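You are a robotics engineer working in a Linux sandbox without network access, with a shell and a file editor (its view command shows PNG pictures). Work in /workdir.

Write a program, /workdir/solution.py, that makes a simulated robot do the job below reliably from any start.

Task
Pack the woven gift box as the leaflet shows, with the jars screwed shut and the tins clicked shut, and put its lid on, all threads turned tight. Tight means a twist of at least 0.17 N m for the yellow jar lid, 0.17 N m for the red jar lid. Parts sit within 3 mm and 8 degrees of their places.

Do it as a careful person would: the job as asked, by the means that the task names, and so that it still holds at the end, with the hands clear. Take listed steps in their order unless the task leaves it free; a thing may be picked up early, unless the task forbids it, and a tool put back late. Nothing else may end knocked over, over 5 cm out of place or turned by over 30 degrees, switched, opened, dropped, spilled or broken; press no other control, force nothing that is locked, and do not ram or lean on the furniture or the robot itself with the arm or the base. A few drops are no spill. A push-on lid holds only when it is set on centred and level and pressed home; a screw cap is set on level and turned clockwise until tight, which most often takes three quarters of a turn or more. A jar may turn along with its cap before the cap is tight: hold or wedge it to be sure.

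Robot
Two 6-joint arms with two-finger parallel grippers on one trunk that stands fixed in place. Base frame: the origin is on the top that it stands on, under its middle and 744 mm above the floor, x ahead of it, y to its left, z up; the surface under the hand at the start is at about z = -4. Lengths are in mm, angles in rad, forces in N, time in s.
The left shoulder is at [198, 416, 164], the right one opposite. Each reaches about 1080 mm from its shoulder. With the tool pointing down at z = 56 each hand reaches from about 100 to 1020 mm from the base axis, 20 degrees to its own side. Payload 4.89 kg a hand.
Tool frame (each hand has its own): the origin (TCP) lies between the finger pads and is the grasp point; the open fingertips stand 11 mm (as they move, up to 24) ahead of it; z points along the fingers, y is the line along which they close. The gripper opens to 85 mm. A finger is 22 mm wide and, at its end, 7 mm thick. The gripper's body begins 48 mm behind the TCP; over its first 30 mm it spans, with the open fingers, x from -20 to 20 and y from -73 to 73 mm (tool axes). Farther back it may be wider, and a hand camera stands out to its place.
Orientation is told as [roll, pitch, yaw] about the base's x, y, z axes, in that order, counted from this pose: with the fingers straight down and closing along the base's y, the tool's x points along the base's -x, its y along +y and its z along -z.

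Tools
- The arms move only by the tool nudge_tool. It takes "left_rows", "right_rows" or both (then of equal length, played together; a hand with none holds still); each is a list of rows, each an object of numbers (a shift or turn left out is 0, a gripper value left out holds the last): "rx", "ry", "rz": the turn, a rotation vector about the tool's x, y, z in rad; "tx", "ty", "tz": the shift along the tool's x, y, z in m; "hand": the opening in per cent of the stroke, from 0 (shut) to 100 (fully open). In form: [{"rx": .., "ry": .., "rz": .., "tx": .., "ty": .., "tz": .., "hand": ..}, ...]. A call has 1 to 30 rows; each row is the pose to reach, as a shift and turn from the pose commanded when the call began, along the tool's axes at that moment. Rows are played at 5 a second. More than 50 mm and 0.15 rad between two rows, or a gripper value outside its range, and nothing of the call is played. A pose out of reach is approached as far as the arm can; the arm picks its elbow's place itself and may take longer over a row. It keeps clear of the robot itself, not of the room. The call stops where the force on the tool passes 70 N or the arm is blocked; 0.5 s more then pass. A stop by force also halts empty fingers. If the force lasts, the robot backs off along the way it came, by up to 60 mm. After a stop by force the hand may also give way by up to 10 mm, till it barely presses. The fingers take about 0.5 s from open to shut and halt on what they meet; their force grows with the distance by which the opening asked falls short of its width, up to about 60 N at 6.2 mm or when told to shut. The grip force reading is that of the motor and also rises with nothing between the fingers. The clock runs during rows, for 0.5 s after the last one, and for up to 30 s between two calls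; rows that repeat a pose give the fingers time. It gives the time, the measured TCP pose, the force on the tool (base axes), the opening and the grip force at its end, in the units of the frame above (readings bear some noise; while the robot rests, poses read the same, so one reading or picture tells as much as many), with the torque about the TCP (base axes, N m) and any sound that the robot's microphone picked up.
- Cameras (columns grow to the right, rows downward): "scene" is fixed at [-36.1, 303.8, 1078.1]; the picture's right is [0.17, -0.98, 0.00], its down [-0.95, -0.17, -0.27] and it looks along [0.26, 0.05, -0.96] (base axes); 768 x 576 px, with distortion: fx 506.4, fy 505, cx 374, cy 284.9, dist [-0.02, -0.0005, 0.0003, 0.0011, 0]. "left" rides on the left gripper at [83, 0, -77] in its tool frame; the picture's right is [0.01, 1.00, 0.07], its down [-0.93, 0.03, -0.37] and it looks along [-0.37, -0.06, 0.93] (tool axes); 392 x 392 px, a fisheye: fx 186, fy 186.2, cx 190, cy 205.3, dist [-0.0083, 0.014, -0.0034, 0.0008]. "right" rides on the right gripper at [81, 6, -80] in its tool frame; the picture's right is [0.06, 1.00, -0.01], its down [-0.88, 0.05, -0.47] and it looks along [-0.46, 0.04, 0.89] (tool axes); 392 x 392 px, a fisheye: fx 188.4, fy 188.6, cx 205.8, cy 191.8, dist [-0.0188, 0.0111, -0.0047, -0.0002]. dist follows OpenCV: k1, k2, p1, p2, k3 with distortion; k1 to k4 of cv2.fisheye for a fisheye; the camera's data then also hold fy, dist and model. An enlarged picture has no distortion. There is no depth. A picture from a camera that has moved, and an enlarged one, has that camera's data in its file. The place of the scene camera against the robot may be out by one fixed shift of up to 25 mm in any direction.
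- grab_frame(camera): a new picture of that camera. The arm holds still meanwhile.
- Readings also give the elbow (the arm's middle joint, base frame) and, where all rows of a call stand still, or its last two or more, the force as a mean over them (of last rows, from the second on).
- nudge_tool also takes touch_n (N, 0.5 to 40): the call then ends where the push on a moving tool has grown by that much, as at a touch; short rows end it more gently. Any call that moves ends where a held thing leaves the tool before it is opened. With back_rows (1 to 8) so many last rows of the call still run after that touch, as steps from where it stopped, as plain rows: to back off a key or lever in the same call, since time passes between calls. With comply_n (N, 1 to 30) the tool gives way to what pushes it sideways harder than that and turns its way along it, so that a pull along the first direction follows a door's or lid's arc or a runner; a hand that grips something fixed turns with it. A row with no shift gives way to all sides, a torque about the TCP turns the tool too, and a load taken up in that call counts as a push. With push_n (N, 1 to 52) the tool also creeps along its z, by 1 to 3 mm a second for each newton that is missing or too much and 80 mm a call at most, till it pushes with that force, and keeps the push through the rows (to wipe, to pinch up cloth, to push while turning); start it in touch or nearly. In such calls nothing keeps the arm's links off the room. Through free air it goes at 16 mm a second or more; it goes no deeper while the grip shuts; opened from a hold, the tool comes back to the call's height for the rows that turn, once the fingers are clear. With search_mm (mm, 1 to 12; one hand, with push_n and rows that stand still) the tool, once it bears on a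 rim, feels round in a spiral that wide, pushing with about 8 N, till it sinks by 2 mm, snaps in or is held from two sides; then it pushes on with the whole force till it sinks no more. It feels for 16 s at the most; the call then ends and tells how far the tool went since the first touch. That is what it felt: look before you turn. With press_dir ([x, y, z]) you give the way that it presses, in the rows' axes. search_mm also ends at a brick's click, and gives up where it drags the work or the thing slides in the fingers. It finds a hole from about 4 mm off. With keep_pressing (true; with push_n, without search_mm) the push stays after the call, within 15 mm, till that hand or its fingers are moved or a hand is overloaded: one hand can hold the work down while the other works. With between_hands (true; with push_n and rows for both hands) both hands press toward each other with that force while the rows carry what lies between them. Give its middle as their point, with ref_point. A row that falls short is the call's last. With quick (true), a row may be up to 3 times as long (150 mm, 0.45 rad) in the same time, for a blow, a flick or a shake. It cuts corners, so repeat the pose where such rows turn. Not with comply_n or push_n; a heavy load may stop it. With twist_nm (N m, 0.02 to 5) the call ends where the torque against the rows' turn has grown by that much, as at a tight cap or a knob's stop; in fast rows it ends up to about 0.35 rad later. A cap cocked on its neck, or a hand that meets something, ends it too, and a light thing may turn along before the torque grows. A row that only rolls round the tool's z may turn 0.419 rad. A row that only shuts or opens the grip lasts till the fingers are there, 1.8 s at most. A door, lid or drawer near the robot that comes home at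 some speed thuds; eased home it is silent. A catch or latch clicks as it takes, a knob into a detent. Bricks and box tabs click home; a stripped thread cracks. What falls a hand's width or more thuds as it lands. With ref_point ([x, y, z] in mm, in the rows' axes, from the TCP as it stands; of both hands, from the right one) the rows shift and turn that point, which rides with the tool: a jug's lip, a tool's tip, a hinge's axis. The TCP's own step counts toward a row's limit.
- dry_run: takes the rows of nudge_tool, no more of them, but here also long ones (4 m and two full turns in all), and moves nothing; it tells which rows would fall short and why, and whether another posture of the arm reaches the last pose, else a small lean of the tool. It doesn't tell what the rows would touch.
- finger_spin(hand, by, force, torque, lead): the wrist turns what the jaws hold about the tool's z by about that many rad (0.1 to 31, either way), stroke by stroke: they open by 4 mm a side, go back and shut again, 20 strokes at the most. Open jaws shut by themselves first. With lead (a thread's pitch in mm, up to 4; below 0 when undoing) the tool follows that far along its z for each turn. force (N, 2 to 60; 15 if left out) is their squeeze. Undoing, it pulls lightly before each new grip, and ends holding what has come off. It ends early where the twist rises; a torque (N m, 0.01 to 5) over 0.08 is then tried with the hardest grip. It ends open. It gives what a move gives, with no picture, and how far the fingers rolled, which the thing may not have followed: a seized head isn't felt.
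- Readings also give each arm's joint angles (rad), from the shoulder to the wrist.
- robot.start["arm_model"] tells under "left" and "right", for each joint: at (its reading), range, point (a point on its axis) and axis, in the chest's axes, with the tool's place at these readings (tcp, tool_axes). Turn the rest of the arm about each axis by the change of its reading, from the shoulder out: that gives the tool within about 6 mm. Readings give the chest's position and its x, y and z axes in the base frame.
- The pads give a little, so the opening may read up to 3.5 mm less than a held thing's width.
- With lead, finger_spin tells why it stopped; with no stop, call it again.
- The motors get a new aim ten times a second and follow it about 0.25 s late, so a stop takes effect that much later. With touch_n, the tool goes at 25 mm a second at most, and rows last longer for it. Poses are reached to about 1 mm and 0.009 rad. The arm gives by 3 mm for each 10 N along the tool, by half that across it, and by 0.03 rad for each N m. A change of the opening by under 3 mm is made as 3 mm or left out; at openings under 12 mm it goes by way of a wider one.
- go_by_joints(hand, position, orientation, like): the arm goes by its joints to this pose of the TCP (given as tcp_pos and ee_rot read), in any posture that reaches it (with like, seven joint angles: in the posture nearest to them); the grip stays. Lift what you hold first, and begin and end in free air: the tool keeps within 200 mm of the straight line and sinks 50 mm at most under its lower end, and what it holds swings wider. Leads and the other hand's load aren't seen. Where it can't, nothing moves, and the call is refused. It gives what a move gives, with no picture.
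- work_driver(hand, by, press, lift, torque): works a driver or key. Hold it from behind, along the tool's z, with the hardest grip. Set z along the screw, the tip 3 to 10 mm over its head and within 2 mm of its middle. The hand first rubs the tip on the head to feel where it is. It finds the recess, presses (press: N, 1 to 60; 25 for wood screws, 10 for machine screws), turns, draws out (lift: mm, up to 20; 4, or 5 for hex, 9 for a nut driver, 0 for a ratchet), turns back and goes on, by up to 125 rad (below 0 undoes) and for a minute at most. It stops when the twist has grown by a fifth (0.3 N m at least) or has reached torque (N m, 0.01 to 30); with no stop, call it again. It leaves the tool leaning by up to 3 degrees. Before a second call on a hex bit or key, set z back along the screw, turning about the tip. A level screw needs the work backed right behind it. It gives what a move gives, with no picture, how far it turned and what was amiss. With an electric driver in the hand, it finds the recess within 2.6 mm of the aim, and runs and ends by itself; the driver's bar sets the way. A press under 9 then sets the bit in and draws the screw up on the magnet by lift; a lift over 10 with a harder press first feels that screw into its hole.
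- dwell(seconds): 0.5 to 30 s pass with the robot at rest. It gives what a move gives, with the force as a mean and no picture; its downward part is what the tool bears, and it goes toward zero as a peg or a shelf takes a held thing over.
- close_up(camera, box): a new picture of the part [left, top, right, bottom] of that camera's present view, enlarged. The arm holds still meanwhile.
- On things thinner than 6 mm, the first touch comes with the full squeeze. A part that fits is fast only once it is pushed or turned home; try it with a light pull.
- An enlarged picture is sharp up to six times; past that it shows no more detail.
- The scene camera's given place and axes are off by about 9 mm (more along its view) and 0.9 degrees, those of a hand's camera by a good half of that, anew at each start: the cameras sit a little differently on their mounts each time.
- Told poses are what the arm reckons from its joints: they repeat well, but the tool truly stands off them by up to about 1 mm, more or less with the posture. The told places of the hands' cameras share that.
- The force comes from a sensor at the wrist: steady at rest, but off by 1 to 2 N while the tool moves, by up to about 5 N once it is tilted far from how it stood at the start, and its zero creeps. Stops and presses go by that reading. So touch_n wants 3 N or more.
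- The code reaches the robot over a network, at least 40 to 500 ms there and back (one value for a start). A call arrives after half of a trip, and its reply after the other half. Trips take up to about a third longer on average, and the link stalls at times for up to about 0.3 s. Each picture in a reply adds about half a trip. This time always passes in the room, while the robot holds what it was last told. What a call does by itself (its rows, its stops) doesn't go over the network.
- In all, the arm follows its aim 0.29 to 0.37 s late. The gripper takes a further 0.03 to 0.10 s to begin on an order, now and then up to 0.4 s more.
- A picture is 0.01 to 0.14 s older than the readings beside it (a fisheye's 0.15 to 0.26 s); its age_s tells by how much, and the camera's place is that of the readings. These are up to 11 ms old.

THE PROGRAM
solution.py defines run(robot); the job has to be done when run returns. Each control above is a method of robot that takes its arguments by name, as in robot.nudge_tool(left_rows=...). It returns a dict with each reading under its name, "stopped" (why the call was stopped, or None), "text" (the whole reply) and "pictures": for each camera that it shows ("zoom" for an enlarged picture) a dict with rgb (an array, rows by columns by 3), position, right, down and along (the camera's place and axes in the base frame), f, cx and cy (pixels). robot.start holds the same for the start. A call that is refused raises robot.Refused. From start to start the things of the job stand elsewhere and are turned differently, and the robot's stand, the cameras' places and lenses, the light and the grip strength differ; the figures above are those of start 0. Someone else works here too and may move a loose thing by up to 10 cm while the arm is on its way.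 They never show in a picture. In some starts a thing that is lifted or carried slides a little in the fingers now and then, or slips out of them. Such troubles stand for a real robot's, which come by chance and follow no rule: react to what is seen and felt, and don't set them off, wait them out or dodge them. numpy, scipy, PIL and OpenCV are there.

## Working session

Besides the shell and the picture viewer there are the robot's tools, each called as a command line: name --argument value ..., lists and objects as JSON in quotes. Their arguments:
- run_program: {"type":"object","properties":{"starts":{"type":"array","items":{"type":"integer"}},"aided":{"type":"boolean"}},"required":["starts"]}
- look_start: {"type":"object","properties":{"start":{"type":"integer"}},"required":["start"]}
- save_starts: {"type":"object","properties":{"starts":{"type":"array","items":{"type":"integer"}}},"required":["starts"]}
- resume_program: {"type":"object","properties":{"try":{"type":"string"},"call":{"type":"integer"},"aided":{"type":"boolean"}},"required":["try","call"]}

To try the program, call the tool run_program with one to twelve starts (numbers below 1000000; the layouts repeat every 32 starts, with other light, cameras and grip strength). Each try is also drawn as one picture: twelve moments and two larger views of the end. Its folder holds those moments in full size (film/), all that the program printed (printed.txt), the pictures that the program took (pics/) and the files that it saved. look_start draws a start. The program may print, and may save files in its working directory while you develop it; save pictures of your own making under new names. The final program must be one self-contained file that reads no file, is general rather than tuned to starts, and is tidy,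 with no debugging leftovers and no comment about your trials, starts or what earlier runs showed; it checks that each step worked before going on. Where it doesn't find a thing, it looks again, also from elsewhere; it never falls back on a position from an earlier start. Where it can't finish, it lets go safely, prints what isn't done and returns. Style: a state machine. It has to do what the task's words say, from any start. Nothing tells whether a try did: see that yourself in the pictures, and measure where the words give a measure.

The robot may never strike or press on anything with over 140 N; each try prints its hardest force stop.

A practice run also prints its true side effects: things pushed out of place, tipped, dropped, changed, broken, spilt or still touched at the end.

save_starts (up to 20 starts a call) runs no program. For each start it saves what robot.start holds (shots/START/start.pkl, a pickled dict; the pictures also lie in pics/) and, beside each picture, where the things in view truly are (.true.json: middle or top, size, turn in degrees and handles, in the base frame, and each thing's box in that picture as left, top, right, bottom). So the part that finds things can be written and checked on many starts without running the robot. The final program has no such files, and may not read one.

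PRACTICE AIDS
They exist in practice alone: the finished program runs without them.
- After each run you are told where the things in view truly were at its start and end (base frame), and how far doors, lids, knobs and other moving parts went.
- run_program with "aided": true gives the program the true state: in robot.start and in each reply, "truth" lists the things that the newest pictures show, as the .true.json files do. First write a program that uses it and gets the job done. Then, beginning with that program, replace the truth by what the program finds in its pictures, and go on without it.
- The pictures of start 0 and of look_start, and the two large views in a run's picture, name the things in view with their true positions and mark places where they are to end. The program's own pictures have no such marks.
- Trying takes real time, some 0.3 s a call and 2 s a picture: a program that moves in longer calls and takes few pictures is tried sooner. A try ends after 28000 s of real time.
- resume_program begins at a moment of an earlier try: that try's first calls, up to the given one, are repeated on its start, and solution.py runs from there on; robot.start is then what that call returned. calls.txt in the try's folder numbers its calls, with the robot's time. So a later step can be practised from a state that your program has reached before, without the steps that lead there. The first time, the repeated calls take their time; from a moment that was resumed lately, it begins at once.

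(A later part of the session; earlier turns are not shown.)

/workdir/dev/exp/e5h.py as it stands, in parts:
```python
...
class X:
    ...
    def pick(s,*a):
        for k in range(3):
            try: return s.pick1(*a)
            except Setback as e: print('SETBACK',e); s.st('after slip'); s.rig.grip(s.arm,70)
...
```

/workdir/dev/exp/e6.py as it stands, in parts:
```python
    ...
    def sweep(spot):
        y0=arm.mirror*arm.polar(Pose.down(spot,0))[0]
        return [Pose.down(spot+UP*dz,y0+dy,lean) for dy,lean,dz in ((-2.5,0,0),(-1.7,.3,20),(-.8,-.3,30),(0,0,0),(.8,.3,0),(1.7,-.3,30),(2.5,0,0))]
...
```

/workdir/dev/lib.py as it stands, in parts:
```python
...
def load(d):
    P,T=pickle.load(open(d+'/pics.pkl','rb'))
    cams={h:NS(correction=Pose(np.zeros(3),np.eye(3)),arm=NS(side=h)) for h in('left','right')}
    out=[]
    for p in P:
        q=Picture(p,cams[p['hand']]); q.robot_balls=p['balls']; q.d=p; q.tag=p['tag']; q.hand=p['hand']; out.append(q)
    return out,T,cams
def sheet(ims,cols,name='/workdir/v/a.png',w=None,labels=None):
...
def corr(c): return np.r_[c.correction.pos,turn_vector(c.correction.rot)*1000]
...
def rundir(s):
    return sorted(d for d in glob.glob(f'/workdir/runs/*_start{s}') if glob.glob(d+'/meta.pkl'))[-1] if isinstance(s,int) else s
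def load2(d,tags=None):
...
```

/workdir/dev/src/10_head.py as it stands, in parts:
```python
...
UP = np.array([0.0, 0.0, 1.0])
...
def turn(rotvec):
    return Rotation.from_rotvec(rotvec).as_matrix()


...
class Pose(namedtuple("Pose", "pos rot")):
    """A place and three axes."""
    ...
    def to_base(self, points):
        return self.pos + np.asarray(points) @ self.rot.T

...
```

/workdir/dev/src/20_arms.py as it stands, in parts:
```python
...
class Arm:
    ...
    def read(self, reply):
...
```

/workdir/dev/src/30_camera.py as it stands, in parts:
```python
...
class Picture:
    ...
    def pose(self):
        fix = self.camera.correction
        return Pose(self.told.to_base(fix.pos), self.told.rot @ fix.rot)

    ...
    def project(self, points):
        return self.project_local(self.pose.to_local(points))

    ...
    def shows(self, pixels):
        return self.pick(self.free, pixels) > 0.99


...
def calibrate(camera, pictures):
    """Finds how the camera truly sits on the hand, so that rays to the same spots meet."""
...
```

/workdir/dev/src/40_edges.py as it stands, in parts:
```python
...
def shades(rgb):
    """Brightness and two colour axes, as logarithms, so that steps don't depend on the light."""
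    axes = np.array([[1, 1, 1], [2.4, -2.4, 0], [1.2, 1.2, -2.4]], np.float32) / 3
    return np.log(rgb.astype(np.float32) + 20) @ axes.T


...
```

run_program --starts '[96,100,101,104,105,106,108,109,110,115,123,127]' --aided true

```text
start 96: the program ran to its end; ended at 87 s after 42 calls; force stops 0; side effects: none; picture: runs/017_start96/film.png
truly, at the start (base frame, mm): woven gift box middle [352.0, 468.0, 22.0], turned -94.0 degrees; woven lid middle [409.0, 223.0, 40.0], turned -113.0 degrees; long divider middle [532.0, 500.0, 23.0], turned 97.0 degrees; short divider middle [446.0, 476.0, 18.0], turned 94.0 degrees; short divider middle [497.0, 496.0, 23.0], turned 97.0 degrees; yellow turmeric jar middle [551.0, 818.0, 33.0], turned -80.0 degrees; red ginger jar middle [205.0, 407.0, 33.0], turned -174.0 degrees; green fingerroot tin middle [157.0, 753.0, 33.0], turned 148.0 degrees; blue galangal tin middle [149.0, 588.0, 33.0], turned 19.0 degrees; purple tea carton middle [100.0, 210.0, 35.0], turned 96.0 degrees; white tea carton middle [238.0, 136.0, 35.0], turned 104.0 degrees; yellow jar lid middle [434.0, 870.0, 4.0], turned -114.0 degrees; red jar lid middle [233.0, 615.0, 4.0], turned 148.0 degrees; green tin lid middle [474.0, 683.0, 4.0], turned -93.0 degrees; blue tin lid middle [400.0, 703.0, 4.0], turned 153.0 degrees; pan carrier middle [450.0, 1074.0, 2.0], turned -53.0 degrees
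truly, at the end (base frame, mm): woven gift box middle [352.0, 468.0, 22.0], turned -94.0 degrees; woven lid middle [409.0, 223.0, 40.0], turned -113.0 degrees; long divider middle [532.0, 500.0, 23.0], turned 97.0 degrees; short divider middle [446.0, 476.0, 18.0], turned 94.0 degrees; short divider middle [497.0, 496.0, 23.0], turned 97.0 degrees; yellow turmeric jar middle [551.0, 818.0, 33.0], turned -80.0 degrees; red ginger jar middle [205.0, 407.0, 33.0], turned -174.0 degrees; green fingerroot tin middle [157.0, 753.0, 33.0], turned 148.0 degrees; blue galangal tin middle [149.0, 588.0, 33.0], turned 19.0 degrees; purple tea carton middle [100.0, 210.0, 35.0], turned 96.0 degrees; white tea carton middle [238.0, 136.0, 35.0], turned 104.0 degrees; yellow jar lid middle [434.0, 870.0, 4.0], turned -114.0 degrees; red jar lid middle [233.0, 615.0, 4.0], turned 148.0 degrees; green tin lid middle [474.0, 683.0, 4.0], turned -93.0 degrees; blue tin lid middle [400.0, 703.0, 4.0], turned 153.0 degrees; leaflet middle [604.0, -293.0, 134.0], turned -94.0 degrees

start 100: the program crashed; ended at 82 s after 37 calls; force stops 0; side effects: none; picture: runs/017_start100/film.png
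truly, at the start (base frame, mm): woven gift box middle [280.0, 16.0, 19.0], turned 14.0 degrees; woven lid middle [508.0, -268.0, 36.0], turned 6.0 degrees; long divider middle [499.0, 31.0, 20.0], turned 86.0 degrees; short divider middle [429.0, 36.0, 20.0], turned 86.0 degrees; short divider middle [464.0, 34.0, 20.0], turned 86.0 degrees; yellow turmeric jar middle [162.0, 235.0, 30.0], turned -32.0 degrees; red ginger jar middle [290.0, 417.0, 30.0], turned 77.0 degrees; green fingerroot tin middle [343.0, 161.0, 30.0], turned 99.0 degrees; blue galangal tin middle [339.0, -274.0, 30.0], turned 135.0 degrees; white tea carton middle [429.0, 487.0, 32.0], turned 58.0 degrees; purple tea carton middle [171.0, -187.0, 32.0], turned -83.0 degrees; yellow jar lid middle [443.0, 258.0, 1.0], turned 69.0 degrees; red jar lid middle [295.0, 329.0, 1.0], turned 99.0 degrees; green tin lid middle [409.0, 347.0, 1.0], turned 147.0 degrees; blue tin lid middle [372.0, 271.0, 1.0], turned -58.0 degrees; slotted holder middle [464.0, 34.0, 3.0], turned -94.0 degrees
truly, at the end (base frame, mm): woven gift box middle [280.0, 16.0, 19.0], turned 14.0 degrees; woven lid middle [508.0, -268.0, 36.0], turned 6.0 degrees; long divider middle [499.0, 31.0, 20.0], turned 86.0 degrees; short divider middle [429.0, 36.0, 20.0], turned 86.0 degrees; short divider middle [464.0, 34.0, 20.0], turned 86.0 degrees; yellow turmeric jar middle [162.0, 235.0, 30.0], turned -32.0 degrees; red ginger jar middle [290.0, 417.0, 30.0], turned 77.0 degrees; green fingerroot tin middle [343.0, 161.0, 30.0], turned 99.0 degrees; blue galangal tin middle [339.0, -274.0, 30.0], turned 135.0 degrees; white tea carton middle [429.0, 487.0, 32.0], turned 58.0 degrees; purple tea carton middle [171.0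, -187.0, 32.0], turned -83.0 degrees; yellow jar lid middle [443.0, 258.0, 1.0], turned 69.0 degrees; red jar lid middle [295.0, 329.0, 1.0], turned 99.0 degrees; green tin lid middle [409.0, 347.0, 1.0], turned 147.0 degrees; blue tin lid middle [372.0, 271.0, 1.0], turned -58.0 degrees; slotted holder middle [464.0, 34.0, 3.0], turned -94.0 degrees
truly, parts that move: yellow key slides from 0 (shut) to 2 (open) mm: -0 at the start, -0 to -0 on the way, -0 at the end
Traceback (most recent call last):
  File "solution.py", line 879, in run
    try: globals().get('main',_run)(robot)
         ~~~~~~~~~~~~~~~~~~~~~~~~~~^^^^^^^
  File "solution.py", line 908, in main
    l=TRUTH['leaflet']; yaw=np.radians(l['yaw']); W=l['size'][0]
      ~~~~~^^^^^^^^^^^
KeyError: 'leaflet'

start 101: the program ran to its end; ended at 101 s after 42 calls; force stops 0; side effects: none; picture: runs/017_start101/film.png
truly, at the start (base frame, mm): woven gift box middle [322.0, 206.0, 23.0], turned -94.0 degrees; woven lid middle [541.0, -96.0, 40.0], turned 162.0 degrees; long divider middle [514.0, 262.0, 24.0], turned 85.0 degrees; short divider middle [446.0, 270.0, 24.0], turned 84.0 degrees; short divider middle [480.0, 266.0, 24.0], turned 84.0 degrees; yellow turmeric jar middle [351.0, 471.0, 34.0], turned 10.0 degrees; red ginger jar middle [115.0, 40.0, 34.0], turned 161.0 degrees; green fingerroot tin middle [216.0, 429.0, 34.0], turned -153.0 degrees; blue galangal tin middle [543.0, 532.0, 34.0], turned 86.0 degrees; purple tea carton middle [290.0, 549.0, 35.0], turned 166.0 degrees; white tea carton middle [150.0, 227.0, 35.0], turned -167.0 degrees; yellow jar lid middle [298.0, 640.0, 5.0], turned 148.0 degrees; red jar lid middle [391.0, 345.0, 5.0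], turned 89.0 degrees; green tin lid middle [588.0, 589.0, 5.0], turned 167.0 degrees; blue tin lid middle [374.0, 571.0, 5.0], turned 1.0 degrees; rhizome middle [200.0, 795.0, 11.0], turned 72.0 degrees
truly, at the end (base frame, mm): woven gift box middle [322.0, 206.0, 23.0], turned -94.0 degrees; woven lid middle [541.0, -96.0, 40.0], turned 162.0 degrees; long divider middle [514.0, 262.0, 24.0], turned 85.0 degrees; short divider middle [446.0, 270.0, 24.0], turned 84.0 degrees; short divider middle [480.0, 266.0, 24.0], turned 84.0 degrees; yellow turmeric jar middle [351.0, 471.0, 34.0], turned 10.0 degrees; red ginger jar middle [115.0, 40.0, 34.0], turned 161.0 degrees; green fingerroot tin middle [216.0, 429.0, 34.0], turned -153.0 degrees; blue galangal tin middle [543.0, 532.0, 34.0], turned 86.0 degrees; purple tea carton middle [290.0, 549.0, 35.0], turned 166.0 degrees; white tea carton middle [150.0, 227.0, 35.0], turned -167.0 degrees; yellow jar lid middle [298.0, 640.0, 5.0], turned 148.0 degrees; red jar lid middle [391.0, 345.0, 5.0], turned 89.0 degrees; green tin lid middle [588.0, 589.0, 5.0], turned 167.0 degrees; blue tin lid middle [374.0, 571.0, 5.0], turned 1.0 degrees; leaflet middle [637.0, 228.0, 133.0], turned -97.0 degrees

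start 104: the program ran to its end; ended at 87 s after 42 calls; force stops 0; side effects: none; picture: runs/017_start104/film.png
truly, at the start (base frame, mm): woven gift box middle [254.0, 81.0, 17.0], turned -84.0 degrees; woven lid middle [283.0, -164.0, 33.0], turned 96.0 degrees; long divider middle [440.0, 93.0, 13.0], turned 103.0 degrees; short divider middle [363.0, 85.0, 18.0], turned 102.0 degrees; short divider middle [393.0, 99.0, 18.0], turned 101.0 degrees; yellow turmeric jar middle [138.0, 173.0, 27.0], turned -139.0 degrees; red ginger jar middle [112.0, -36.0, 27.0], turned -48.0 degrees; green fingerroot tin middle [242.0, 439.0, 27.0], turned -125.0 degrees; blue galangal tin middle [340.0, 440.0, 27.0], turned 55.0 degrees; purple tea carton middle [354.0, 350.0, 29.0], turned 46.0 degrees; white tea carton middle [105.0, 72.0, 29.0], turned 93.0 degrees; yellow jar lid middle [333.0, 284.0, 1.0], turned -123.0 degrees; red jar lid middle [150.0, 278.0, 1.0], turned -94.0 degrees; green tin lid middle [68.0, 263.0, 1.0], turned -50.0 degrees; blue tin lid middle [266.0, 359.0, 1.0], turned -86.0 degrees; leaflet middle [565.0, 133.0, 132.0], turned -86.0 degrees
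truly, at the end (base frame, mm): woven gift box middle [254.0, 81.0, 17.0], turned -84.0 degrees; woven lid middle [283.0, -164.0, 33.0], turned 96.0 degrees; long divider middle [440.0, 93.0, 13.0], turned 103.0 degrees; short divider middle [363.0, 85.0, 18.0], turned 102.0 degrees; short divider middle [393.0, 99.0, 18.0], turned 101.0 degrees; yellow turmeric jar middle [138.0, 173.0, 27.0], turned -139.0 degrees; red ginger jar middle [112.0, -36.0, 27.0], turned -48.0 degrees; green fingerroot tin middle [242.0, 439.0, 27.0], turned -125.0 degrees; blue galangal tin middle [340.0, 440.0, 27.0], turned 55.0 degrees; purple tea carton middle [354.0, 350.0, 29.0], turned 46.0 degrees; white tea carton middle [105.0, 72.0, 29.0], turned 93.0 degrees; yellow jar lid middle [333.0, 284.0, 1.0], turned -123.0 degrees; red jar lid middle [150.0, 278.0, 1.0], turned -94.0 degrees; green tin lid middle [68.0, 263.0, 1.0], turned -50.0 degrees; blue tin lid middle [266.0, 359.0, 1.0], turned -86.0 degrees; leaflet middle [565.0, 133.0, 132.0], turned -86.0 degrees

start 105: the program ran to its end; ended at 97 s after 42 calls; force stops 0; side effects: none; picture: runs/017_start105/film.png
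truly, at the start (base frame, mm): woven gift box middle [290.0, 68.0, 23.0], turned -97.0 degrees; woven lid middle [369.0, -144.0, 39.0], turned -96.0 degrees; long divider middle [474.0, 137.0, 19.0], turned 90.0 degrees; short divider middle [393.0, 151.0, 24.0], turned 87.0 degrees; short divider middle [425.0, 149.0, 24.0], turned 87.0 degrees; yellow turmeric jar middle [10.0, 272.0, 34.0], turned -125.0 degrees; red ginger jar middle [498.0, 365.0, 34.0], turned -108.0 degrees; green fingerroot tin middle [278.0, 313.0, 34.0], turned 132.0 degrees; blue galangal tin middle [214.0, 437.0, 34.0], turned -117.0 degrees; purple tea carton middle [95.0, 23.0, 35.0], turned 54.0 degrees; white tea carton middle [160.0, -145.0, 35.0], turned 30.0 degrees; yellow jar lid middle [410.0, 297.0, 6.0], turned -180.0 degrees; red jar lid middle [357.0, 504.0, 6.0], turned 176.0 degrees; green tin lid middle [156.0, 227.0, 6.0], turned 86.0 degrees; blue tin lid middle [261.0, 216.0, 6.0], turned 157.0 degrees; slotted holder middle [425.0, 149.0, 8.0], turned -93.0 degrees
truly, at the end (base frame, mm): woven gift box middle [290.0, 68.0, 23.0], turned -97.0 degrees; woven lid middle [369.0, -144.0, 39.0], turned -96.0 degrees; long divider middle [474.0, 137.0, 19.0], turned 90.0 degrees; short divider middle [393.0, 151.0, 24.0], turned 87.0 degrees; short divider middle [425.0, 149.0, 24.0], turned 87.0 degrees; yellow turmeric jar middle [10.0, 272.0, 34.0], turned -125.0 degrees; red ginger jar middle [498.0, 365.0, 34.0], turned -108.0 degrees; green fingerroot tin middle [278.0, 313.0, 34.0], turned 132.0 degrees; blue galangal tin middle [214.0, 437.0, 34.0], turned -117.0 degrees; purple tea carton middle [95.0, 23.0, 35.0], turned 54.0 degrees; white tea carton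 middle [160.0, -145.0, 35.0], turned 30.0 degrees; yellow jar lid middle [410.0, 297.0, 6.0], turned -180.0 degrees; red jar lid middle [357.0, 504.0, 6.0], turned 176.0 degrees; green tin lid middle [156.0, 227.0, 6.0], turned 86.0 degrees; blue tin lid middle [261.0, 216.0, 6.0], turned 157.0 degrees; leaflet middle [604.0, 121.0, 131.0], turned -87.0 degrees

start 106: the program ran to its end; ended at 102 s after 42 calls; force stops 0; side effects: none; picture: runs/017_start106/film.png
truly, at the start (base frame, mm): woven gift box middle [290.0, 59.0, 22.0], turned 32.0 degrees; woven lid middle [471.0, -242.0, 39.0], turned 101.0 degrees; long divider middle [500.0, 84.0, 23.0], turned 95.0 degrees; short divider middle [432.0, 78.0, 23.0], turned 95.0 degrees; short divider middle [466.0, 81.0, 23.0], turned 95.0 degrees; red ginger jar middle [210.0, -225.0, 33.0], turned 77.0 degrees; green fingerroot tin middle [284.0, 354.0, 33.0], turned 56.0 degrees; blue galangal tin middle [268.0, 257.0, 33.0], turned 4.0 degrees; white tea carton middle [370.0, 220.0, 34.0], turned -154.0 degrees; purple tea carton middle [289.0, -124.0, 34.0], turned 159.0 degrees; yellow jar lid middle [455.0, 381.0, 4.0], turned -177.0 degrees; red jar lid middle [471.0, 268.0, 4.0], turned -153.0 degrees; green tin lid middle [378.0, 296.0, 4.0], turned 89.0 degrees; blue tin lid middle [114.0, 159.0, 4.0], turned 106.0 degrees; leaflet middle [634.0, 97.0, 129.0], turned -89.0 degrees; slotted holder middle [466.0, 81.0, 6.0], turned -85.0 degrees
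truly, at the end (base frame, mm): woven gift box middle [290.0, 59.0, 22.0], turned 32.0 degrees; woven lid middle [471.0, -242.0, 39.0], turned 101.0 degrees; long divider middle [500.0, 84.0, 23.0], turned 95.0 degrees; short divider middle [432.0, 78.0, 23.0], turned 95.0 degrees; short divider middle [466.0, 81.0, 23.0], turned 95.0 degrees; yellow turmeric jar middle [191.0, 467.0, 33.0], turned 144.0 degrees; red ginger jar middle [210.0, -225.0, 33.0], turned 77.0 degrees; green fingerroot tin middle [284.0, 354.0, 33.0], turned 56.0 degrees; blue galangal tin middle [268.0, 257.0, 33.0], turned 4.0 degrees; white tea carton middle [370.0, 220.0, 34.0], turned -154.0 degrees; purple tea carton middle [289.0, -124.0, 34.0], turned 159.0 degrees; yellow jar lid middle [455.0, 381.0, 4.0], turned -177.0 degrees; red jar lid middle [471.0, 268.0, 4.0], turned -153.0 degrees; green tin lid middle [378.0, 296.0, 4.0], turned 89.0 degrees; blue tin lid middle [114.0, 159.0, 4.0], turned 106.0 degrees; leaflet middle [634.0, 97.0, 129.0], turned -89.0 degrees

start 108: the program ran to its end; ended at 85 s after 41 calls; force stops 0; side effects: none; picture: runs/017_start108/film.png
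truly, at the start (base frame, mm): woven gift box middle [310.0, 225.0, 17.0], turned -88.0 degrees; woven lid middle [305.0, -12.0, 35.0], turned -81.0 degrees; long divider middle [480.0, 259.0, 18.0], turned 86.0 degrees; short divider middle [392.0, 262.0, 13.0], turned -93.0 degrees; short divider middle [445.0, 262.0, 18.0], turned 86.0 degrees; yellow turmeric jar middle [455.0, -46.0, 29.0], turned -75.0 degrees; red ginger jar middle [176.0, 359.0, 29.0], turned 29.0 degrees; green fingerroot tin middle [311.0, 396.0, 29.0], turned -105.0 degrees; blue galangal tin middle [255.0, 468.0, 29.0], turned 146.0 degrees; white tea carton middle [115.0, 49.0, 30.0], turned 54.0 degrees; purple tea carton middle [189.0, 174.0, 30.0], turned -85.0 degrees; yellow jar lid middle [144.0, 592.0, -1.0], turned 149.0 degrees; red jar lid middle [256.0, 558.0, -1.0], turned 59.0 degrees; green tin lid middle [440.0, 466.0, -1.0], turned 18.0 degrees; blue tin lid middle [437.0, 625.0, -1.0], turned 170.0 degrees; pouch middle [144.0, 939.0, 10.0]
truly, at the end (base frame, mm): woven gift box middle [310.0, 225.0, 17.0], turned -88.0 degrees; woven lid middle [305.0, -12.0, 35.0], turned -81.0 degrees; long divider middle [480.0, 259.0, 18.0], turned 86.0 degrees; short divider middle [392.0, 262.0, 13.0], turned -93.0 degrees; short divider middle [445.0, 262.0, 18.0], turned 86.0 degrees; yellow turmeric jar middle [455.0, -46.0, 29.0], turned -75.0 degrees; red ginger jar middle [176.0, 359.0, 29.0], turned 29.0 degrees; green fingerroot tin middle [311.0, 396.0, 29.0], turned -105.0 degrees; blue galangal tin middle [255.0, 468.0, 29.0], turned 146.0 degrees; white tea carton middle [115.0, 49.0, 30.0], turned 54.0 degrees; purple tea carton middle [189.0, 174.0, 30.0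], turned -85.0 degrees; yellow jar lid middle [144.0, 592.0, -1.0], turned 149.0 degrees; red jar lid middle [256.0, 558.0, -1.0], turned 59.0 degrees; green tin lid middle [440.0, 466.0, -1.0], turned 18.0 degrees; blue tin lid middle [437.0, 625.0, -1.0], turned 170.0 degrees; leaflet middle [613.0, 234.0, 117.0], turned -89.0 degrees

start 109: the program crashed; ended at 102 s after 37 calls; force stops 0; side effects: none; picture: runs/017_start109/film.png
truly, at the start (base frame, mm): woven gift box middle [219.0, 133.0, 23.0], turned 0.0 degrees; woven lid middle [423.0, -128.0, 41.0], turned -88.0 degrees; long divider middle [456.0, 105.0, 24.0], turned 97.0 degrees; short divider middle [386.0, 97.0, 24.0], turned 97.0 degrees; short divider middle [421.0, 101.0, 24.0], turned 97.0 degrees; yellow turmeric jar middle [400.0, 286.0, 35.0], turned 132.0 degrees; red ginger jar middle [90.0, -43.0, 35.0], turned 78.0 degrees; green fingerroot tin middle [386.0, 351.0, 35.0], turned -107.0 degrees; blue galangal tin middle [301.0, 290.0, 35.0], turned -107.0 degrees; purple tea carton middle [192.0, -101.0, 36.0], turned -92.0 degrees; white tea carton middle [431.0, 477.0, 36.0], turned -153.0 degrees; yellow jar lid middle [259.0, 365.0, 5.0], turned -167.0 degrees; red jar lid middle [89.0, 300.0, 5.0], turned 102.0 degrees; green tin lid middle [221.0, 270.0, 5.0], turned 90.0 degrees; blue tin lid middle [209.0, 538.0, 5.0], turned 124.0 degrees; pan carrier middle [313.0, 759.0, 4.0], turned -41.0 degrees
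truly, at the end (base frame, mm): woven gift box middle [219.0, 133.0, 23.0], turned 0.0 degrees; woven lid middle [423.0, -128.0, 41.0], turned -88.0 degrees; long divider middle [456.0, 105.0, 24.0], turned 97.0 degrees; short divider middle [386.0, 97.0, 24.0], turned 97.0 degrees; short divider middle [421.0, 101.0, 24.0], turned 97.0 degrees; yellow turmeric jar middle [400.0, 286.0, 35.0], turned 132.0 degrees; red ginger jar middle [90.0, -43.0, 35.0], turned 78.0 degrees; green fingerroot tin middle [386.0, 351.0, 35.0], turned -107.0 degrees; blue galangal tin middle [301.0, 290.0, 35.0], turned -107.0 degrees; purple tea carton middle [192.0, -101.0, 36.0], turned -92.0 degrees; white tea carton middle [431.0, 477.0, 36.0], turned -153.0 degrees; yellow jar lid middle [259.0, 365.0, 5.0], turned -167.0 degrees; red jar lid middle [89.0, 300.0, 5.0], turned 102.0 degrees; green tin lid middle [221.0, 270.0, 5.0], turned 90.0 degrees; blue tin lid middle [209.0, 538.0, 5.0], turned 124.0 degrees; slotted holder middle [421.0, 101.0, 7.0], turned -83.0 degrees
truly, parts that move: yellow key slides from 0 (shut) to 2 (open) mm: -0 at the start, -0 to -0 on the way, -0 at the end
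Traceback (most recent call last):
  File "solution.py", line 879, in run
    try: globals().get('main',_run)(robot)
         ~~~~~~~~~~~~~~~~~~~~~~~~~~^^^^^^^
  File "solution.py", line 908, in main
    l=TRUTH['leaflet']; yaw=np.radians(l['yaw']); W=l['size'][0]
      ~~~~~^^^^^^^^^^^
KeyError: 'leaflet'

start 110: the program crashed; ended at 81 s after 36 calls; force stops 0; side effects: none; picture: runs/017_start110/film.png
truly, at the start (base frame, mm): woven gift box middle [355.0, 309.0, 17.0], turned -89.0 degrees; woven lid middle [377.0, 67.0, 33.0], turned -57.0 degrees; long divider middle [518.0, 358.0, 18.0], turned 95.0 degrees; short divider middle [451.0, 352.0, 17.0], turned 95.0 degrees; short divider middle [483.0, 380.0, 17.0], turned 95.0 degrees; yellow turmeric jar middle [276.0, 440.0, 27.0], turned 7.0 degrees; red ginger jar middle [242.0, 262.0, 27.0], turned 114.0 degrees; green fingerroot tin middle [179.0, 568.0, 27.0], turned 103.0 degrees; blue galangal tin middle [348.0, 600.0, 27.0], turned 134.0 degrees; white tea carton middle [228.0, 117.0, 29.0], turned 114.0 degrees; purple tea carton middle [414.0, 486.0, 29.0], turned -58.0 degrees; yellow jar lid middle [422.0, 683.0, -1.0], turned 154.0 degrees; red jar lid middle [188.0, 696.0, -1.0], turned -174.0 degrees; green tin lid middle [490.0, 698.0, -1.0], turned 60.0 degrees; blue tin lid middle [451.0, 574.0, -1.0], turned 121.0 degrees; rhizome middle [204.0, 907.0, 4.0], turned 75.0 degrees
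truly, at the end (base frame, mm): woven gift box middle [355.0, 309.0, 17.0], turned -89.0 degrees; woven lid middle [377.0, 67.0, 33.0], turned -57.0 degrees; long divider middle [518.0, 358.0, 18.0], turned 95.0 degrees; short divider middle [451.0, 352.0, 17.0], turned 95.0 degrees; short divider middle [483.0, 380.0, 17.0], turned 95.0 degrees; yellow turmeric jar middle [276.0, 440.0, 27.0], turned 7.0 degrees; red ginger jar middle [242.0, 262.0, 27.0], turned 114.0 degrees; green fingerroot tin middle [179.0, 568.0, 27.0], turned 103.0 degrees; blue galangal tin middle [348.0, 600.0, 27.0], turned 134.0 degrees; white tea carton middle [228.0, 117.0, 29.0], turned 114.0 degrees; purple tea carton middle [414.0, 486.0, 29.0], turned -58.0 degrees; yellow jar lid middle [422.0, 683.0, -1.0], turned 154.0 degrees; red jar lid middle [188.0, 696.0, -1.0], turned -174.0 degrees; green tin lid middle [490.0, 698.0, -1.0], turned 60.0 degrees; ring burr middle [293.0, -62.0, 3.0], turned -99.0 degrees; cone burr middle [380.0, -104.0, 10.0], turned -131.0 degrees
Traceback (most recent call last):
  File "solution.py", line 879, in run
    try: globals().get('main',_run)(robot)
         ~~~~~~~~~~~~~~~~~~~~~~~~~~^^^^^^^
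  File "solution.py", line 912, in main
    LAST['tag']='leaflet'; rig.travel(arm,g,200,rest=3); cam.frame()
                           ~~~~~~~~~~^^^^^^^^^^^^^^^^^^
  File "solution.py", line 498, in travel
    way = self.plan(arm, goal, height, alone=True)
  File "solution.py", line 418, in plan
    raise Setback(f"the {arm.side} arm does not reach {np.round(goal.pos)}")
<run_path>.Setback: the left arm does not reach [ 421. -519.  300.]

start 115: the program ran to its end; ended at 96 s after 43 calls; force stops 0; side effects: none; picture: runs/017_start115/film.png
truly, at the start (base frame, mm): woven gift box middle [212.0, -38.0, 22.0], turned 84.0 degrees; woven lid middle [432.0, -258.0, 39.0], turned 70.0 degrees; long divider middle [407.0, -24.0, 23.0], turned 119.0 degrees; short divider middle [347.0, -57.0, 23.0], turned 119.0 degrees; short divider middle [377.0, -40.0, 23.0], turned 119.0 degrees; yellow turmeric jar middle [460.0, 220.0, 33.0], turned -136.0 degrees; red ginger jar middle [346.0, 222.0, 33.0], turned 78.0 degrees; green fingerroot tin middle [303.0, 448.0, 33.0], turned -167.0 degrees; blue galangal tin middle [360.0, 133.0, 33.0], turned 74.0 degrees; purple tea carton middle [469.0, -26.0, 34.0], turned -130.0 degrees; white tea carton middle [148.0, -179.0, 34.0], turned -158.0 degrees; yellow jar lid middle [354.0, 359.0, 4.0], turned -53.0 degrees; red jar lid middle [243.0, 336.0, 4.0], turned 151.0 degrees; green tin lid middle [463.0, 324.0, 4.0], turned -84.0 degrees; blue tin lid middle [530.0, 357.0, 4.0], turned 17.0 degrees; leaflet middle [645.0, 33.0, 120.0], turned -94.0 degrees
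truly, at the end (base frame, mm): woven gift box middle [212.0, -38.0, 22.0], turned 84.0 degrees; woven lid middle [432.0, -258.0, 39.0], turned 70.0 degrees; long divider middle [407.0, -24.0, 23.0], turned 119.0 degrees; short divider middle [347.0, -57.0, 23.0], turned 119.0 degrees; short divider middle [377.0, -40.0, 23.0], turned 119.0 degrees; yellow turmeric jar middle [460.0, 220.0, 33.0], turned -136.0 degrees; red ginger jar middle [346.0, 222.0, 33.0], turned 78.0 degrees; green fingerroot tin middle [303.0, 448.0, 33.0], turned -167.0 degrees; blue galangal tin middle [360.0, 133.0, 33.0], turned 74.0 degrees; purple tea carton middle [469.0, -26.0, 34.0], turned -130.0 degrees; white tea carton middle [148.0, -179.0, 34.0], turned -158.0 degrees; yellow jar lid middle [354.0, 359.0, 4.0], turned -53.0 degrees; red jar lid middle [243.0, 336.0, 4.0], turned 151.0 degrees; green tin lid middle [463.0, 324.0, 4.0], turned -84.0 degrees; blue tin lid middle [530.0, 357.0, 4.0], turned 17.0 degrees; leaflet middle [645.0, 33.0, 120.0], turned -94.0 degrees

start 123: the program ran to its end; ended at 91 s after 42 calls; force stops 0; side effects: none; picture: runs/017_start123/film.png
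truly, at the start (base frame, mm): woven gift box middle [176.0, 92.0, 26.0], turned -173.0 degrees; woven lid middle [425.0, -169.0, 45.0], turned -94.0 degrees; long divider middle [477.0, 129.0, 27.0], turned 82.0 degrees; short divider middle [405.0, 140.0, 27.0], turned 82.0 degrees; short divider middle [441.0, 135.0, 27.0], turned 82.0 degrees; yellow turmeric jar middle [346.0, 389.0, 38.0], turned 154.0 degrees; red ginger jar middle [119.0, -115.0, 38.0], turned -148.0 degrees; green fingerroot tin middle [447.0, 508.0, 38.0], turned 0.0 degrees; blue galangal tin middle [214.0, 309.0, 38.0], turned 85.0 degrees; white tea carton middle [251.0, -179.0, 40.0], turned 36.0 degrees; purple tea carton middle [321.0, 173.0, 40.0], turned -100.0 degrees; yellow jar lid middle [355.0, 308.0, 8.0], turned -96.0 degrees; red jar lid middle [299.0, 516.0, 8.0], turned 74.0 degrees; green tin lid middle [158.0, 493.0, 8.0], turned 26.0 degrees; blue tin lid middle [111.0, 272.0, 8.0], turned 141.0 degrees; leaflet middle [611.0, 122.0, 122.0], turned -89.0 degrees
truly, at the end (base frame, mm): woven gift box middle [176.0, 92.0, 26.0], turned -173.0 degrees; woven lid middle [425.0, -169.0, 45.0], turned -94.0 degrees; long divider middle [477.0, 129.0, 27.0], turned 82.0 degrees; short divider middle [405.0, 140.0, 27.0], turned 82.0 degrees; short divider middle [441.0, 135.0, 27.0], turned 82.0 degrees; yellow turmeric jar middle [346.0, 389.0, 38.0], turned 154.0 degrees; red ginger jar middle [119.0, -115.0, 38.0], turned -148.0 degrees; green fingerroot tin middle [447.0, 508.0, 38.0], turned 0.0 degrees; blue galangal tin middle [214.0, 309.0, 38.0], turned 85.0 degrees; white tea carton middle [251.0, -179.0, 40.0], turned 36.0 degrees; purple tea carton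 middle [321.0, 173.0, 40.0], turned -100.0 degrees; yellow jar lid middle [355.0, 308.0, 8.0], turned -96.0 degrees; red jar lid middle [299.0, 516.0, 8.0], turned 74.0 degrees; green tin lid middle [158.0, 493.0, 8.0], turned 26.0 degrees; blue tin lid middle [111.0, 272.0, 8.0], turned 141.0 degrees; leaflet middle [611.0, 122.0, 122.0], turned -89.0 degrees

start 127: the program ran to its end; ended at 90 s after 42 calls; force stops 0; side effects: none; picture: runs/017_start127/film.png
truly, at the start (base frame, mm): woven gift box middle [261.0, 28.0, 20.0], turned -87.0 degrees; woven lid middle [337.0, -155.0, 36.0], turned 7.0 degrees; long divider middle [419.0, 154.0, 21.0], turned 108.0 degrees; short divider middle [333.0, 120.0, 16.0], turned 111.0 degrees; short divider middle [388.0, 144.0, 21.0], turned 108.0 degrees; yellow turmeric jar middle [295.0, 381.0, 30.0], turned 48.0 degrees; red ginger jar middle [451.0, 337.0, 30.0], turned 123.0 degrees; green fingerroot tin middle [201.0, -134.0, 30.0], turned -45.0 degrees; blue galangal tin middle [285.0, 263.0, 30.0], turned 3.0 degrees; white tea carton middle [268.0, 183.0, 32.0], turned 53.0 degrees; purple tea carton middle [132.0, 77.0, 32.0], turned -23.0 degrees; yellow jar lid middle [101.0, 303.0, 3.0], turned -119.0 degrees; red jar lid middle [179.0, 226.0, 3.0], turned 78.0 degrees; green tin lid middle [305.0, 438.0, 3.0], turned -59.0 degrees; blue tin lid middle [211.0, 398.0, 3.0], turned -3.0 degrees; leaflet middle [567.0, 73.0, 132.0], turned -86.0 degrees
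truly, at the end (base frame, mm): woven gift box middle [261.0, 28.0, 20.0], turned -87.0 degrees; woven lid middle [337.0, -155.0, 36.0], turned 7.0 degrees; long divider middle [419.0, 154.0, 21.0], turned 108.0 degrees; short divider middle [333.0, 120.0, 16.0], turned 111.0 degrees; short divider middle [388.0, 144.0, 21.0], turned 108.0 degrees; yellow turmeric jar middle [295.0, 381.0, 30.0], turned 48.0 degrees; red ginger jar middle [451.0, 337.0, 30.0], turned 123.0 degrees; green fingerroot tin middle [201.0, -134.0, 30.0], turned -45.0 degrees; blue galangal tin middle [285.0, 263.0, 30.0], turned 3.0 degrees; white tea carton middle [268.0, 183.0, 32.0], turned 53.0 degrees; purple tea carton middle [132.0, 77.0, 32.0], turned -23.0 degrees; yellow jar lid middle [101.0, 303.0, 3.0], turned -119.0 degrees; red jar lid middle [179.0, 226.0, 3.0], turned 78.0 degrees; green tin lid middle [305.0, 438.0, 3.0], turned -59.0 degrees; blue tin lid middle [211.0, 398.0, 3.0], turned -3.0 degrees; leaflet middle [567.0, 73.0, 132.0], turned -86.0 degrees
```

```bash
cd /workdir
python3 - <<'E'
exec(open('dev/lib.py').read())
ims=[];lab=[]
for s in (101,104,105,106,108,115,123,127):
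    P,T,c=load2(s,'leaflet'); l=T['leaflet']; W=l['size'][0]
    lp=Pose(np.array(l['centre']),turn(UP*np.radians(l['yaw']))@turn([np.radians(55),0,0]))
    u,v=np.meshgrid(np.linspace(-.53,.53,390),np.linspace(.41,-.41,302))
    ims.append(P[1].pick(P[1].rgb,P[1].project(lp.to_base(np.stack([u*W,v*W,0*u+3],-1)))));lab.append(s); print(s,l)
sheet(ims,4,labels=lab)
E
```

```text
101 {'name': 'leaflet', 'centre': [637.0, 228.0, 133.0], 'size': [429.0, 197.0, 271.0], 'yaw': -97.0, 'tilt': 0, 'foot_top_z': [-2.0, 269.0]}
104 {'name': 'leaflet', 'centre': [565.0, 133.0, 132.0], 'size': [437.0, 200.0, 276.0], 'yaw': -86.0, 'tilt': 0, 'foot_top_z': [-6.0, 270.0]}
105 {'name': 'leaflet', 'centre': [604.0, 121.0, 131.0], 'size': [419.0, 192.0, 265.0], 'yaw': -87.0, 'tilt': 0, 'foot_top_z': [-1.0, 264.0]}
106 {'name': 'leaflet', 'centre': [634.0, 97.0, 129.0], 'size': [418.0, 192.0, 264.0], 'yaw': -89.0, 'tilt': 0, 'foot_top_z': [-3.0, 261.0]}
108 {'name': 'leaflet', 'centre': [613.0, 234.0, 117.0], 'size': [400.0, 183.0, 252.0], 'yaw': -89.0, 'tilt': 0, 'foot_top_z': [-9.0, 244.0]}
115 {'name': 'leaflet', 'centre': [645.0, 33.0, 120.0], 'size': [391.0, 179.0, 247.0], 'yaw': -94.0, 'tilt': 0, 'foot_top_z': [-3.0, 244.0]}
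123 {'name': 'leaflet', 'centre': [611.0, 122.0, 122.0], 'size': [390.0, 179.0, 246.0], 'yaw': -89.0, 'tilt': 0, 'foot_top_z': [-1.0, 246.0]}
127 {'name': 'leaflet', 'centre': [567.0, 73.0, 132.0], 'size': [432.0, 198.0, 273.0], 'yaw': -86.0, 'tilt': 0, 'foot_top_z': [-4.0, 268.0]}
```

View /workdir/v/a.png

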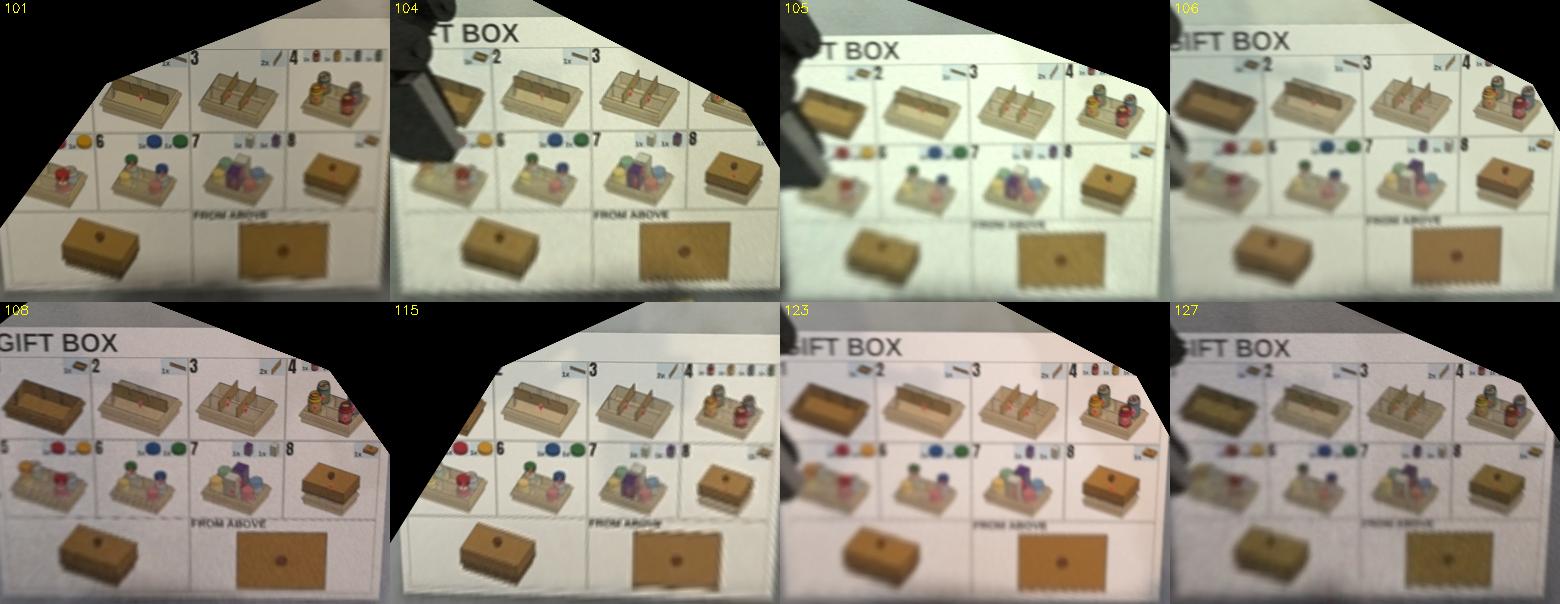

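```bash
cd /workdir && cat > dev/d1.py <<'E'
exec(open('dev/lib.py').read())
S=(96,100,101,104,105,106,108,109,110,115,123,127)
for s in S:
    P,T,c=load2(s,('survey','sweep')); out={}
    for h in ('left','right'):
        t0=time.time()
        try: n=calibrate(c[h],[p for p in P if p.hand==h and p.tag=='survey'])
        except Setback as e: n=0
        out[h]=tuple(c[h].correction); a=corr(c[h])
        if h=='left':
            m=calibrate(c[h],[p for p in P if p.hand==h and p.tag=='sweep']); b=corr(c[h]); k=calibrate(c[h],[p for p in P if p.hand==h]); out['fine']=tuple(c[h].correction)
            print(s,n,m,k,'survey-all',(a-corr(c[h])).round(1),'sweep-all',(b-corr(c[h])).round(1),round(time.time()-t0,1),end=' ')
        else: print(n)
    pickle.dump(out,open(rundir(s)+'/fix.pkl','wb'))
E
python3 dev/d1.py
cat > dev/d2.py <<'E'
exec(open('dev/lib.py').read())
import warnings; warnings.simplefilter('ignore')
ims=[];lab=[]
X,Y=np.meshgrid(np.arange(680,-100,-2.5),np.arange(950,-420,-2.5),indexing='ij')
for s in (96,105):
    P,T,c=load2(s,'survey'); F=pickle.load(open(rundir(s)+'/fix.pkl','rb'))
    for h in c: c[h].correction=Pose(*F[h])
    def stack(z):
        o=[]
        for p in P:
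            px=p.project(np.stack([X,Y,0*X+z],-1)); v=p.pick(shades(p.rgb),px); v[~p.shows(px)]=np.nan
            d=np.hypot(X-p.pose.pos[0],Y-p.pose.pos[1]); v[d>1.5*(p.pose.pos[2]-z)]=np.nan; o.append(v)
        return np.array(o)
    g=stack(-4)[:,::3,::3]; off=np.zeros((len(P),1,1,3),'f4')
    for k in range(4): off=np.nanmedian(g-np.nanmedian(g-off,0),(1,2),keepdims=True)
    m=np.nanmedian(g-off,0); sel=((X>100)&(X<450)&(Y>-50)&(Y<350))[::3,::3]; off+=np.nanmedian(m[sel],0)
    inv=np.linalg.inv(np.array([[1,1,1],[2.4,-2.4,0],[1.2,1.2,-2.4]])/3)
    for z in (11,48,70):
        g=stack(z)-off; m=np.nan_to_num(np.nanmedian(g,0)); ims.append(np.exp((m+[np.log(140),0,0])@inv.T)-20); lab.append((s,z))
    cnt=(~np.isnan(g[...,0])).sum(0)
ims.append(cnt*25); lab.append('count')
sheet(ims,3,labels=lab,w=520)
E
python3 dev/d2.py
```

```text
Traceback (most recent call last):
  File "/workdir/dev/d1.py", line 11, in <module>
    m=calibrate(c[h],[p for p in P if p.hand==h and p.tag=='sweep']); b=corr(c[h]); k=calibrate(c[h],[p for p in P if p.hand==h]); out['fine']=tuple(c[h].correction)
  File "/workdir/dev/src/30_camera.py", line 140, in calibrate
    spots, views, rays = feature_tracks(pictures)
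                         ~~~~~~~~~~~~~~^^^^^^^^^^
  File "/workdir/dev/src/30_camera.py", line 135, in feature_tracks
    np.repeat(np.arange(len(pictures)), np.diff(first)), np.vstack(rays))
                                                         ~~~~~~~~~^^^^^^
ValueError: need at least one array to concatenate
Traceback (most recent call last):
  File "/workdir/dev/d2.py", line 6, in <module>
    P,T,c=load2(s,'survey'); F=pickle.load(open(rundir(s)+'/fix.pkl','rb'))
                                           ~~~~^^^^^^^^^^^^^^^^^^^^^^^^^^^
FileNotFoundError: [Errno 2] No such file or directory: '/workdir/runs/017_start96/fix.pkl'
```

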